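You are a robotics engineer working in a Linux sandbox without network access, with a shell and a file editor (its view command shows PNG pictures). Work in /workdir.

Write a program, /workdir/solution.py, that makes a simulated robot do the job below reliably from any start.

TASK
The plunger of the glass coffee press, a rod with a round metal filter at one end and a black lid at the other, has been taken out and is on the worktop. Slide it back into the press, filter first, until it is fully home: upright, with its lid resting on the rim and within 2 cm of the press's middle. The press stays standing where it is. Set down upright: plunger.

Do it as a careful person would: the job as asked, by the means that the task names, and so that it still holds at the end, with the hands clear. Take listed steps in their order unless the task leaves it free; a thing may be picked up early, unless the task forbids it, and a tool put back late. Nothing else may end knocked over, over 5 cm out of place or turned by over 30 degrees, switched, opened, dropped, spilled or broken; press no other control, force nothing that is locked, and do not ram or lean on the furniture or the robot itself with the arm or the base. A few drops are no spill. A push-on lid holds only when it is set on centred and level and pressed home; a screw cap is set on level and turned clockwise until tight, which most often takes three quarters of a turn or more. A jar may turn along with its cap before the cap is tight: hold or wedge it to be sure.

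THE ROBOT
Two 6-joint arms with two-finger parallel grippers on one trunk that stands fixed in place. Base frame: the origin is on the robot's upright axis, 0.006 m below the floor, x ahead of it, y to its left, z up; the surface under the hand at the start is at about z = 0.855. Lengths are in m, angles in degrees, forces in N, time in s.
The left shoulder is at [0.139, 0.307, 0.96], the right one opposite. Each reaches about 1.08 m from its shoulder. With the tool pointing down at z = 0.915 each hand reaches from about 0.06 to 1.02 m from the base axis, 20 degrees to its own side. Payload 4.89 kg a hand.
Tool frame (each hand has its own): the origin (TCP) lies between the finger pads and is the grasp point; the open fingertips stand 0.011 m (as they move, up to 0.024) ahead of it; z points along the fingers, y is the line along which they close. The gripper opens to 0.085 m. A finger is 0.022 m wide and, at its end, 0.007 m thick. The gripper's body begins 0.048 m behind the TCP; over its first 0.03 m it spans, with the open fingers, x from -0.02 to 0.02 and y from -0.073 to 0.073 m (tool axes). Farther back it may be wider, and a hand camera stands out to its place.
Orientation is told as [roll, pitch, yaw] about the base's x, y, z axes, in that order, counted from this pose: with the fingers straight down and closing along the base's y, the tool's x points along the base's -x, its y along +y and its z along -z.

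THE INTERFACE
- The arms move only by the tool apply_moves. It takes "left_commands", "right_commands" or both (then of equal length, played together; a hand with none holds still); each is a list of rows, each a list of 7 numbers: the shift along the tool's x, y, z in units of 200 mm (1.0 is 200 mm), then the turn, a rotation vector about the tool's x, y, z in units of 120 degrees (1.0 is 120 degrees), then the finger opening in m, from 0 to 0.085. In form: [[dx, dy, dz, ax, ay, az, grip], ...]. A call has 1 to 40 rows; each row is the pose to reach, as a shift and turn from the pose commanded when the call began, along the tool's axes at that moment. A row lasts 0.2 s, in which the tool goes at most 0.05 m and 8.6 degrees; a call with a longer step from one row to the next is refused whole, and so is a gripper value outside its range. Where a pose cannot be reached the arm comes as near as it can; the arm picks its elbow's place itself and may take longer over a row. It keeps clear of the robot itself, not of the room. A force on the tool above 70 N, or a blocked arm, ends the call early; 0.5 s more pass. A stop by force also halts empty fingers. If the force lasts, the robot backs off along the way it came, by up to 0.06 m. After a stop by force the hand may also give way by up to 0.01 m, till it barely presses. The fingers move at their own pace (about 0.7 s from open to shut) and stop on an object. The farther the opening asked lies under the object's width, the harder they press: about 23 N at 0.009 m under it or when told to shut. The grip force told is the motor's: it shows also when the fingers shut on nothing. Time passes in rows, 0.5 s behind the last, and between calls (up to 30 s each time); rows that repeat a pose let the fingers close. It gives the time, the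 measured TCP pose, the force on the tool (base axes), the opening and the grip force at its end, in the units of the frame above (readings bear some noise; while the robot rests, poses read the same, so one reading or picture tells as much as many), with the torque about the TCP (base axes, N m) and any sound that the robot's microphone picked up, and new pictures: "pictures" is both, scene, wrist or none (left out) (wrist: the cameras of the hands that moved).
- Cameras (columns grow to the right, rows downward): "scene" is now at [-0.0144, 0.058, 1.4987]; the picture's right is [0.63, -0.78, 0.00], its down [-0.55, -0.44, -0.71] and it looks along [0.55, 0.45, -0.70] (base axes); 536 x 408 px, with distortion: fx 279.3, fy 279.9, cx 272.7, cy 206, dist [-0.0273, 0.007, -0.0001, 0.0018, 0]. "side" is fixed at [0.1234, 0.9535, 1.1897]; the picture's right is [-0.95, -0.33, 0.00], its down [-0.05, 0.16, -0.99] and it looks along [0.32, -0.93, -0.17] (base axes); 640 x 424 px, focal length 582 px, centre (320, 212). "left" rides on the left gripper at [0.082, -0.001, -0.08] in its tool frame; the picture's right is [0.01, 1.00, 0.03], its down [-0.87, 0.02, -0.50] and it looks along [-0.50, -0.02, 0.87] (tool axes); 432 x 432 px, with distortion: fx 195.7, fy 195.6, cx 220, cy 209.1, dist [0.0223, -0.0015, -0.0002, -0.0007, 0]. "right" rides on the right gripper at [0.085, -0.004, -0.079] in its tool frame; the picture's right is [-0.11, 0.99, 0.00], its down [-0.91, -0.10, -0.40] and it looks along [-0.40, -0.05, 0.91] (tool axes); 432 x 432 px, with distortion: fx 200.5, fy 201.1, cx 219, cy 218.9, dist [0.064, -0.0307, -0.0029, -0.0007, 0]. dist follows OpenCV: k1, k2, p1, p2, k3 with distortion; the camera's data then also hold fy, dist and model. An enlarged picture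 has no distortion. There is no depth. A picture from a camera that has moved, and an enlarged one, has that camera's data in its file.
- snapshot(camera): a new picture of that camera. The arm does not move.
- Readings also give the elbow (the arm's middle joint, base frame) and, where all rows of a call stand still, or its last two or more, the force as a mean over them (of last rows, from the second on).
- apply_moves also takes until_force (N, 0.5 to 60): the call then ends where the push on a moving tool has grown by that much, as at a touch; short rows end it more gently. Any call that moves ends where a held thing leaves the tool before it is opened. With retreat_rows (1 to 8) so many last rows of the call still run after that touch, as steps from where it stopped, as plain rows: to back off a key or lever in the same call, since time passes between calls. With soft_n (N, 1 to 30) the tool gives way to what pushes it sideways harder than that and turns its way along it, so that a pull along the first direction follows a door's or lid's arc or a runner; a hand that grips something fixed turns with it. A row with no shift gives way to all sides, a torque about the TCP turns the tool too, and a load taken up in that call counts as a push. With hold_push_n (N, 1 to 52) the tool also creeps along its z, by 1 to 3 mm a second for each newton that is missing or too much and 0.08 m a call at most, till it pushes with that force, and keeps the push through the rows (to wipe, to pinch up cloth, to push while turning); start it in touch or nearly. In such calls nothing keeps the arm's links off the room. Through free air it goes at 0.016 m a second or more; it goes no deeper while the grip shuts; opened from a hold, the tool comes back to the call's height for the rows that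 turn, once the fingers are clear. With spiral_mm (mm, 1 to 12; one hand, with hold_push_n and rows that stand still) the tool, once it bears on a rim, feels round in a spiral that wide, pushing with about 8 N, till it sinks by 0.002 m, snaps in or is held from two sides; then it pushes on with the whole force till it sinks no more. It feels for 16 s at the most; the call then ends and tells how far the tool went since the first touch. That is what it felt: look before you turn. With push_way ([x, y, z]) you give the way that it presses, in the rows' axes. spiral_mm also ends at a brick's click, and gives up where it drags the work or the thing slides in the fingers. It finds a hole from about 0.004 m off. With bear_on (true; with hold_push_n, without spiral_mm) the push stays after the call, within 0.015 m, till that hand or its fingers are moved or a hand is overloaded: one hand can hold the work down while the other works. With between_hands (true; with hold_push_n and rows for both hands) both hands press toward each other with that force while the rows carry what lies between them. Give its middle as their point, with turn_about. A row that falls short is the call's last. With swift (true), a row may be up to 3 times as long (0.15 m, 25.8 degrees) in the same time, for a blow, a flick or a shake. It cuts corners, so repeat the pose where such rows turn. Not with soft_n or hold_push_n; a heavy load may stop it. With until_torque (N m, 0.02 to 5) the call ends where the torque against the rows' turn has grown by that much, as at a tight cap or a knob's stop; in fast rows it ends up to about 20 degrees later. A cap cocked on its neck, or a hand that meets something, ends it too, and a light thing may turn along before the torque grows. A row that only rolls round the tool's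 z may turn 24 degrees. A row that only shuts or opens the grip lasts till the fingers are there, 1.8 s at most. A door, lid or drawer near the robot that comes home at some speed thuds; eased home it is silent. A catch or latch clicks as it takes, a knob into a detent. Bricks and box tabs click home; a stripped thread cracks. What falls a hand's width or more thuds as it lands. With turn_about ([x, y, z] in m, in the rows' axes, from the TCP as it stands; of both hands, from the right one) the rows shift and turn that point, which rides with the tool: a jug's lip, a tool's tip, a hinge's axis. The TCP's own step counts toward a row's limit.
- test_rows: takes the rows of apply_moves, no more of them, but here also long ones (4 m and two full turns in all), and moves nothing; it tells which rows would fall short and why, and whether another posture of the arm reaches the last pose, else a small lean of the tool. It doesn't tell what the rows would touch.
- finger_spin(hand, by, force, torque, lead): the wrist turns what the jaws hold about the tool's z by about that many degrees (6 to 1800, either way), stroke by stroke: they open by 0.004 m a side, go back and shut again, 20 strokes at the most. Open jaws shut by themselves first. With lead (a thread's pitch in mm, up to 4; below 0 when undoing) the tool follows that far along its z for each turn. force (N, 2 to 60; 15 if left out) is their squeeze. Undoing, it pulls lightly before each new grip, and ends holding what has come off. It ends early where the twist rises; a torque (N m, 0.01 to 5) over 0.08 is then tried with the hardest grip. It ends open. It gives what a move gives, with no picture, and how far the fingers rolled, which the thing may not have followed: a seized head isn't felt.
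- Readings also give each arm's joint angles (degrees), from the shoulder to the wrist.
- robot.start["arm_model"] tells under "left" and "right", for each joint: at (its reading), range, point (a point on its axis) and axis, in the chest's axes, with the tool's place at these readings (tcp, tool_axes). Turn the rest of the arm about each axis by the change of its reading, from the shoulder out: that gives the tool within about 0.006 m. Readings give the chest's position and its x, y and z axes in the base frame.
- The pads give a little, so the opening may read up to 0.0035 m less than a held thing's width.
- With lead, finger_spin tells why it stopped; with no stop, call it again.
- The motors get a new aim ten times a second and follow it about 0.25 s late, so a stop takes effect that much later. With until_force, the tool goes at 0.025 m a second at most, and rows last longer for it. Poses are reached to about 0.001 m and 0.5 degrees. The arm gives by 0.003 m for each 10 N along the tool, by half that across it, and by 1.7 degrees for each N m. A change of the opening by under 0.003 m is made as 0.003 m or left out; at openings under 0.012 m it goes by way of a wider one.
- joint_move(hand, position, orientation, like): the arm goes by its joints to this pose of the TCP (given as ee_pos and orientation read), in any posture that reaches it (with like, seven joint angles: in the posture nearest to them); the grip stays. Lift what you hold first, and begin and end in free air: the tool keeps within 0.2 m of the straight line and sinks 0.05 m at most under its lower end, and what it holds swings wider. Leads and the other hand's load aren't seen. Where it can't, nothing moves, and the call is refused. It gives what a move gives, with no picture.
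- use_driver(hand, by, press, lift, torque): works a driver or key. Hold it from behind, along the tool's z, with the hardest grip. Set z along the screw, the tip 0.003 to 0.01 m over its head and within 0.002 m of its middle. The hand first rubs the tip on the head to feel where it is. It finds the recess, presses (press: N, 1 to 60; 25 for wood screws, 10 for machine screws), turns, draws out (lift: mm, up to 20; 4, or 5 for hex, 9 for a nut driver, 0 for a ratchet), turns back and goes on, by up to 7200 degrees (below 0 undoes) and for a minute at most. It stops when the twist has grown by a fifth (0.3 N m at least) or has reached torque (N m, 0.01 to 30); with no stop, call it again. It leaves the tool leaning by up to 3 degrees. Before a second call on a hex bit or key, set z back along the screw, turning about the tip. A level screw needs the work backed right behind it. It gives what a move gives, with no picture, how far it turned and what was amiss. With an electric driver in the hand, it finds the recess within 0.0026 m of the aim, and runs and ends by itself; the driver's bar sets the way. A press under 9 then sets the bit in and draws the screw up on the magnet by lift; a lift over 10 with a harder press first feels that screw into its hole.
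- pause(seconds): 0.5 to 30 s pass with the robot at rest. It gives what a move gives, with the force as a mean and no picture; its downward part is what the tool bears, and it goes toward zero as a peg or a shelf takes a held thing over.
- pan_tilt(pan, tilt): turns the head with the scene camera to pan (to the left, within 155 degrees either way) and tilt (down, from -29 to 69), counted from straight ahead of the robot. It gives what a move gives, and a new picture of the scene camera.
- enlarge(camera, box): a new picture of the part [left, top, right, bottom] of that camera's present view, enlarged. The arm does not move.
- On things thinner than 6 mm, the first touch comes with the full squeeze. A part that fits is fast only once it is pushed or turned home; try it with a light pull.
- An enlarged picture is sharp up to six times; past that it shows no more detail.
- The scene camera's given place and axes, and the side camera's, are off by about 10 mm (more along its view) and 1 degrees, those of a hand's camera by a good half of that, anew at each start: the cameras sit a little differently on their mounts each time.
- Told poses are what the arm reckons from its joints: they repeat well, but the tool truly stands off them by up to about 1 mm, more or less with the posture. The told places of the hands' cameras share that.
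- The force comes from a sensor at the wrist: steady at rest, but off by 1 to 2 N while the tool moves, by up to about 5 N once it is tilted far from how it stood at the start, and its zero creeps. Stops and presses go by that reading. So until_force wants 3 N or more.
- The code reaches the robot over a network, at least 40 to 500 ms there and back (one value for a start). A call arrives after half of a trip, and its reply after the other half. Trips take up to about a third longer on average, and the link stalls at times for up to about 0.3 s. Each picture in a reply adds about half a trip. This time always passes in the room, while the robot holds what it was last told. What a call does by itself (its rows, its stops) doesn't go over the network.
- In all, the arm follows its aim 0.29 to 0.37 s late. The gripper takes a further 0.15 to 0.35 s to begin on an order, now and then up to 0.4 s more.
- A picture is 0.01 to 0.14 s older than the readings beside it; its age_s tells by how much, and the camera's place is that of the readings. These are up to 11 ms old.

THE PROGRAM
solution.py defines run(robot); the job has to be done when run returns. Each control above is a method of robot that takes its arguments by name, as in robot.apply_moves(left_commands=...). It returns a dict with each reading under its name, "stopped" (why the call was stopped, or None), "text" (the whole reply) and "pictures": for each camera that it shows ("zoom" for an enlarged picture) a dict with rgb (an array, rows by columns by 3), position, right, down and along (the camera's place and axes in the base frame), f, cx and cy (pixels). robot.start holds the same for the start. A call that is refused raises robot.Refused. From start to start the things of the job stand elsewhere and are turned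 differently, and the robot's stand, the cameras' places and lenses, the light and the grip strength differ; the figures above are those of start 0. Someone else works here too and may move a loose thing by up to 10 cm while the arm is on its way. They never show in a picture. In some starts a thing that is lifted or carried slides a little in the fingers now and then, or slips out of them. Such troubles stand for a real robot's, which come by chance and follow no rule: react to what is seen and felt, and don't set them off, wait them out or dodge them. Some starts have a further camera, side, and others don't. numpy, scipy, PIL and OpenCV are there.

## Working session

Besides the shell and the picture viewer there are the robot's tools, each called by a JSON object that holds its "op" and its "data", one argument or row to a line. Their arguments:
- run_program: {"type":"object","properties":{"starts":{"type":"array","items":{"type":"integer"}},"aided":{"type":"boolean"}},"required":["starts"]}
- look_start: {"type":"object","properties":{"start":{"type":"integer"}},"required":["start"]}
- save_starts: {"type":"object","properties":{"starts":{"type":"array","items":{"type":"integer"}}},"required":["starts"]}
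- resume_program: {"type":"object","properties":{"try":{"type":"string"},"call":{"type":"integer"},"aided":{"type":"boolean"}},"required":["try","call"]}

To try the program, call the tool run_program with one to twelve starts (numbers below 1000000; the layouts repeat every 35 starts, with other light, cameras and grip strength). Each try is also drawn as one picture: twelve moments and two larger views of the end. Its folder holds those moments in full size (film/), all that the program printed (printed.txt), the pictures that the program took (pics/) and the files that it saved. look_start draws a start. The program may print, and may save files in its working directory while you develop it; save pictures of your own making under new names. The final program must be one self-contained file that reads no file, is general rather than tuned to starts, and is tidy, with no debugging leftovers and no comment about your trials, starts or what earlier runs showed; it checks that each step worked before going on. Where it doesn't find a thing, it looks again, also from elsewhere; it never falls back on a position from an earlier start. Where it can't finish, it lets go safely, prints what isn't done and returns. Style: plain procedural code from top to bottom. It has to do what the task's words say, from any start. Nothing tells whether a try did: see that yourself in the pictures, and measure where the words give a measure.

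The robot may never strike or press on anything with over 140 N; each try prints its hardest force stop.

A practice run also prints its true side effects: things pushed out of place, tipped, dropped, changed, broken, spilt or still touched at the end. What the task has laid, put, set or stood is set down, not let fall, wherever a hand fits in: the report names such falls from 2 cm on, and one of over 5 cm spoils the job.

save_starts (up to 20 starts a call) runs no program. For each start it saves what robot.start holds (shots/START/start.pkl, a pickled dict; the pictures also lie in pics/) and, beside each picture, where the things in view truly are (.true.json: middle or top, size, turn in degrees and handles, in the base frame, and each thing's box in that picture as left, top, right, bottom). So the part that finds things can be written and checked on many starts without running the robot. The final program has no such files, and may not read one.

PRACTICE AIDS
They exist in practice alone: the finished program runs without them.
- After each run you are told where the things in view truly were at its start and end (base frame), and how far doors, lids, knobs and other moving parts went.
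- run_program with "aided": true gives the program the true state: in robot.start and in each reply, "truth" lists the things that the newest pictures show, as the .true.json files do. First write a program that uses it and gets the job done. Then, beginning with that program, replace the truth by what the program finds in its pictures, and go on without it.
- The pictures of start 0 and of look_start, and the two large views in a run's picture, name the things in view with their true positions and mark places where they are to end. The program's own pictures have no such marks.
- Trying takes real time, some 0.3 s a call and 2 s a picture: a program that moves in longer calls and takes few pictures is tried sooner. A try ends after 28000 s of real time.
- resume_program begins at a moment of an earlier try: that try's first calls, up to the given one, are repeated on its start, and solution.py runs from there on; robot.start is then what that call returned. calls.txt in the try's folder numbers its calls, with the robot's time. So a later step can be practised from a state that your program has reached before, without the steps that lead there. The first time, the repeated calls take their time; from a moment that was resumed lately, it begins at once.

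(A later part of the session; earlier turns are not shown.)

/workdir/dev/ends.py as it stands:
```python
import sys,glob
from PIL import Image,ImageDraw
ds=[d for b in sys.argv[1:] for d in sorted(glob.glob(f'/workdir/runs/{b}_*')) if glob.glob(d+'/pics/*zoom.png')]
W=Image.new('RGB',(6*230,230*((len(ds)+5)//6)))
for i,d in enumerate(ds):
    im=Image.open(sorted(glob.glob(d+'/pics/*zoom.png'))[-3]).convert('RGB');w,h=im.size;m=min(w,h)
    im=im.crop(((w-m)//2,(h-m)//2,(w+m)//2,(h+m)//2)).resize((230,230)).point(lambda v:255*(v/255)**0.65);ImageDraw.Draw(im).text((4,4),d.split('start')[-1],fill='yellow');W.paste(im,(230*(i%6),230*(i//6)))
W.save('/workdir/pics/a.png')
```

View /workdir/runs/032_start7029/film.png

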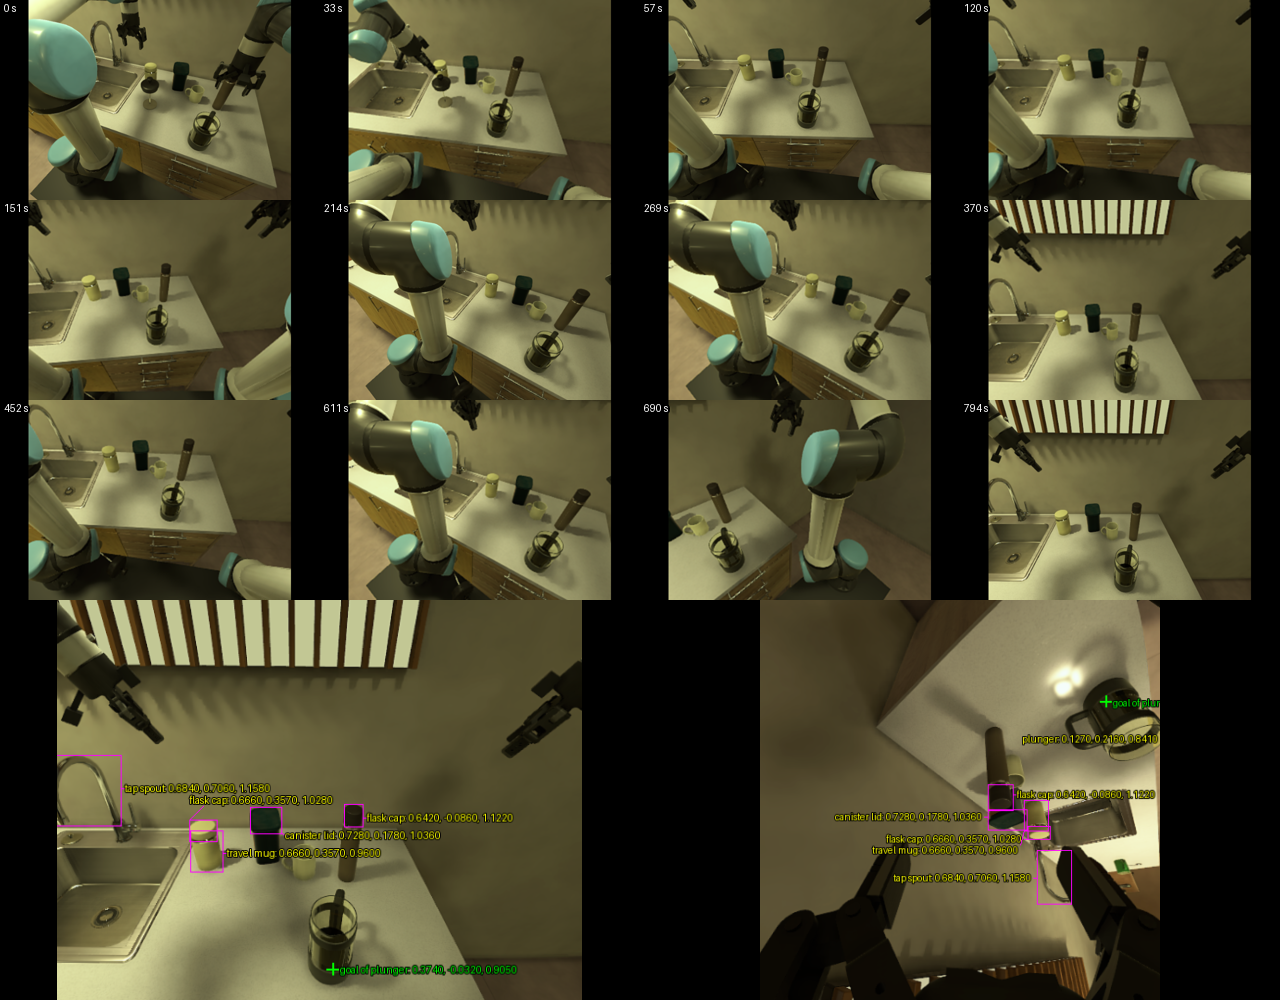

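```bash
cd /workdir && python dev/ends.py 030 031 032; sed -n 15,50p runs/032_start7029/calls.txt | tr '\n' ';'; ls runs/032_start7029/film; grep -H Setback runs/03[012]_*/printed.txt
```

```text
15 19.5 s enlarge;16 20.4 s enlarge;17 21.2 s enlarge;18 22.0 s test_rows;19 27.5 s apply_moves;20 31.1 s apply_moves;21 31.5 s enlarge;22 32.4 s enlarge;23 33.2 s enlarge;24 38.9 s apply_moves;25 39.4 s enlarge;26 40.2 s enlarge;27 41.0 s enlarge;28 43.7 s apply_moves;29 47.6 s apply_moves;30 50.1 s apply_moves;31 50.6 s test_rows;32 53.8 s apply_moves;33 54.2 s test_rows;34 55.6 s apply_moves;35 57.1 s pan_tilt;36 57.7 s enlarge;37 58.4 s enlarge;38 59.0 s enlarge;39 59.7 s enlarge;40 60.5 s enlarge;41 61.3 s enlarge;42 62.1 s enlarge;43 63.1 s enlarge;44 63.8 s enlarge;45 64.5 s enlarge;46 74.9 s enlarge;47 75.8 s enlarge;48 76.6 s enlarge;49 86.7 s enlarge;50 87.5 s enlarge;00_0s.png
01_33s.png
02_57s.png
03_120s.png
04_151s.png
05_214s.png
06_269s.png
07_370s.png
08_452s.png
09_611s.png
10_690s.png
11_794s.png
runs/031_start7013/printed.txt:Setback: the plunger cannot be made out in the hand.
runs/031_start7015/printed.txt:Setback: the plunger slipped out of the fingers.
runs/031_start7021/printed.txt:Setback: the plunger slipped out of the fingers.
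runs/032_start7023/printed.txt:Setback: the plunger slipped out of the fingers.
runs/032_start7023/printed.txt:Setback: the plunger slipped out of the fingers.
runs/032_start7029/printed.txt:Setback: the plunger slipped out of the fingers.
runs/032_start7029/printed.txt:Setback: the plunger is nowhere to be seen on the worktop.
runs/032_start7029/printed.txt:Setback: the plunger is nowhere to be seen on the worktop.
```

View /workdir/pics/a.png

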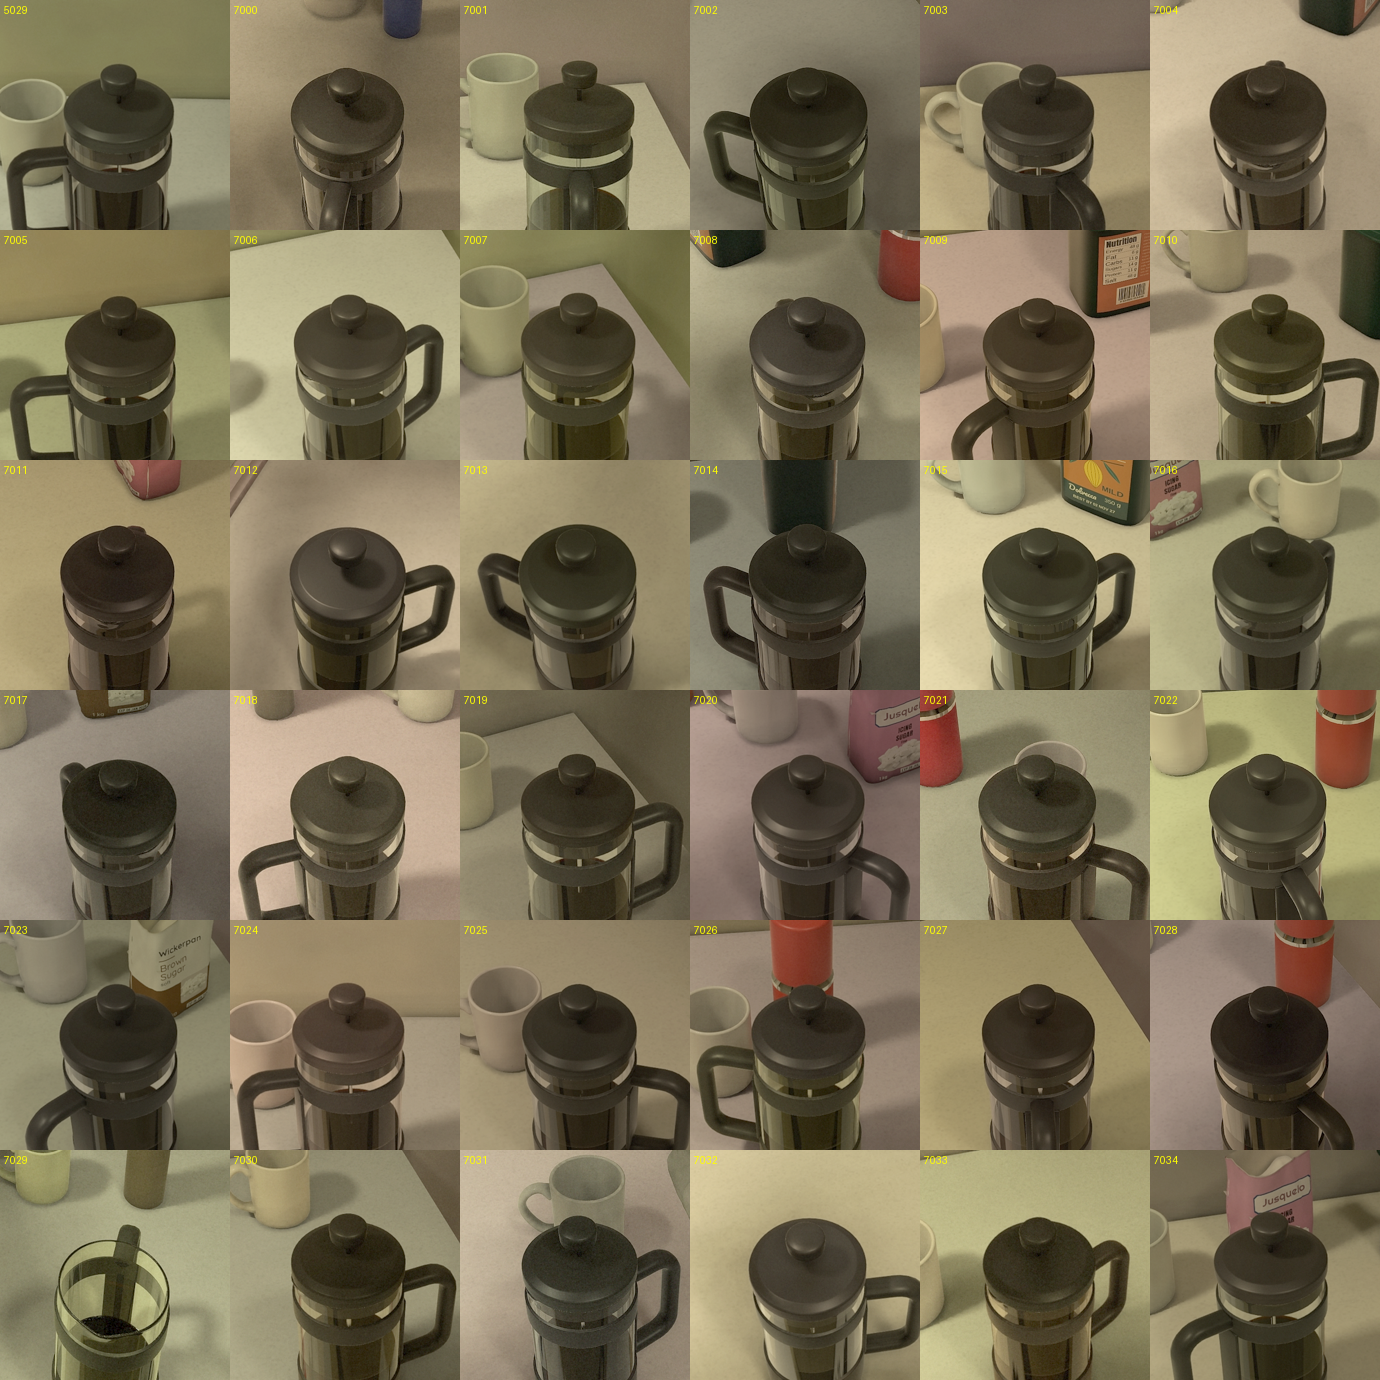

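```bash
cd /workdir && md5sum solution.py dev/core_v6.py runs/032_start7034/solution.py; grep -nE "open\(|pickle|truth|_log|_pre\b" solution.py | grep -v in_the_open; grep -n "print(" solution.py
```

```text
f68f3767fae22ce117cc718e8bfb0e99  solution.py
f68f3767fae22ce117cc718e8bfb0e99  dev/core_v6.py
f68f3767fae22ce117cc718e8bfb0e99  runs/032_start7034/solution.py
969:                print("Done: the plunger is home, with its lid on the rim of the press.")
978:            print(f"Setback: {setback}.")
982:    print("Not done: the plunger has not been seen fully home in the press.")
```

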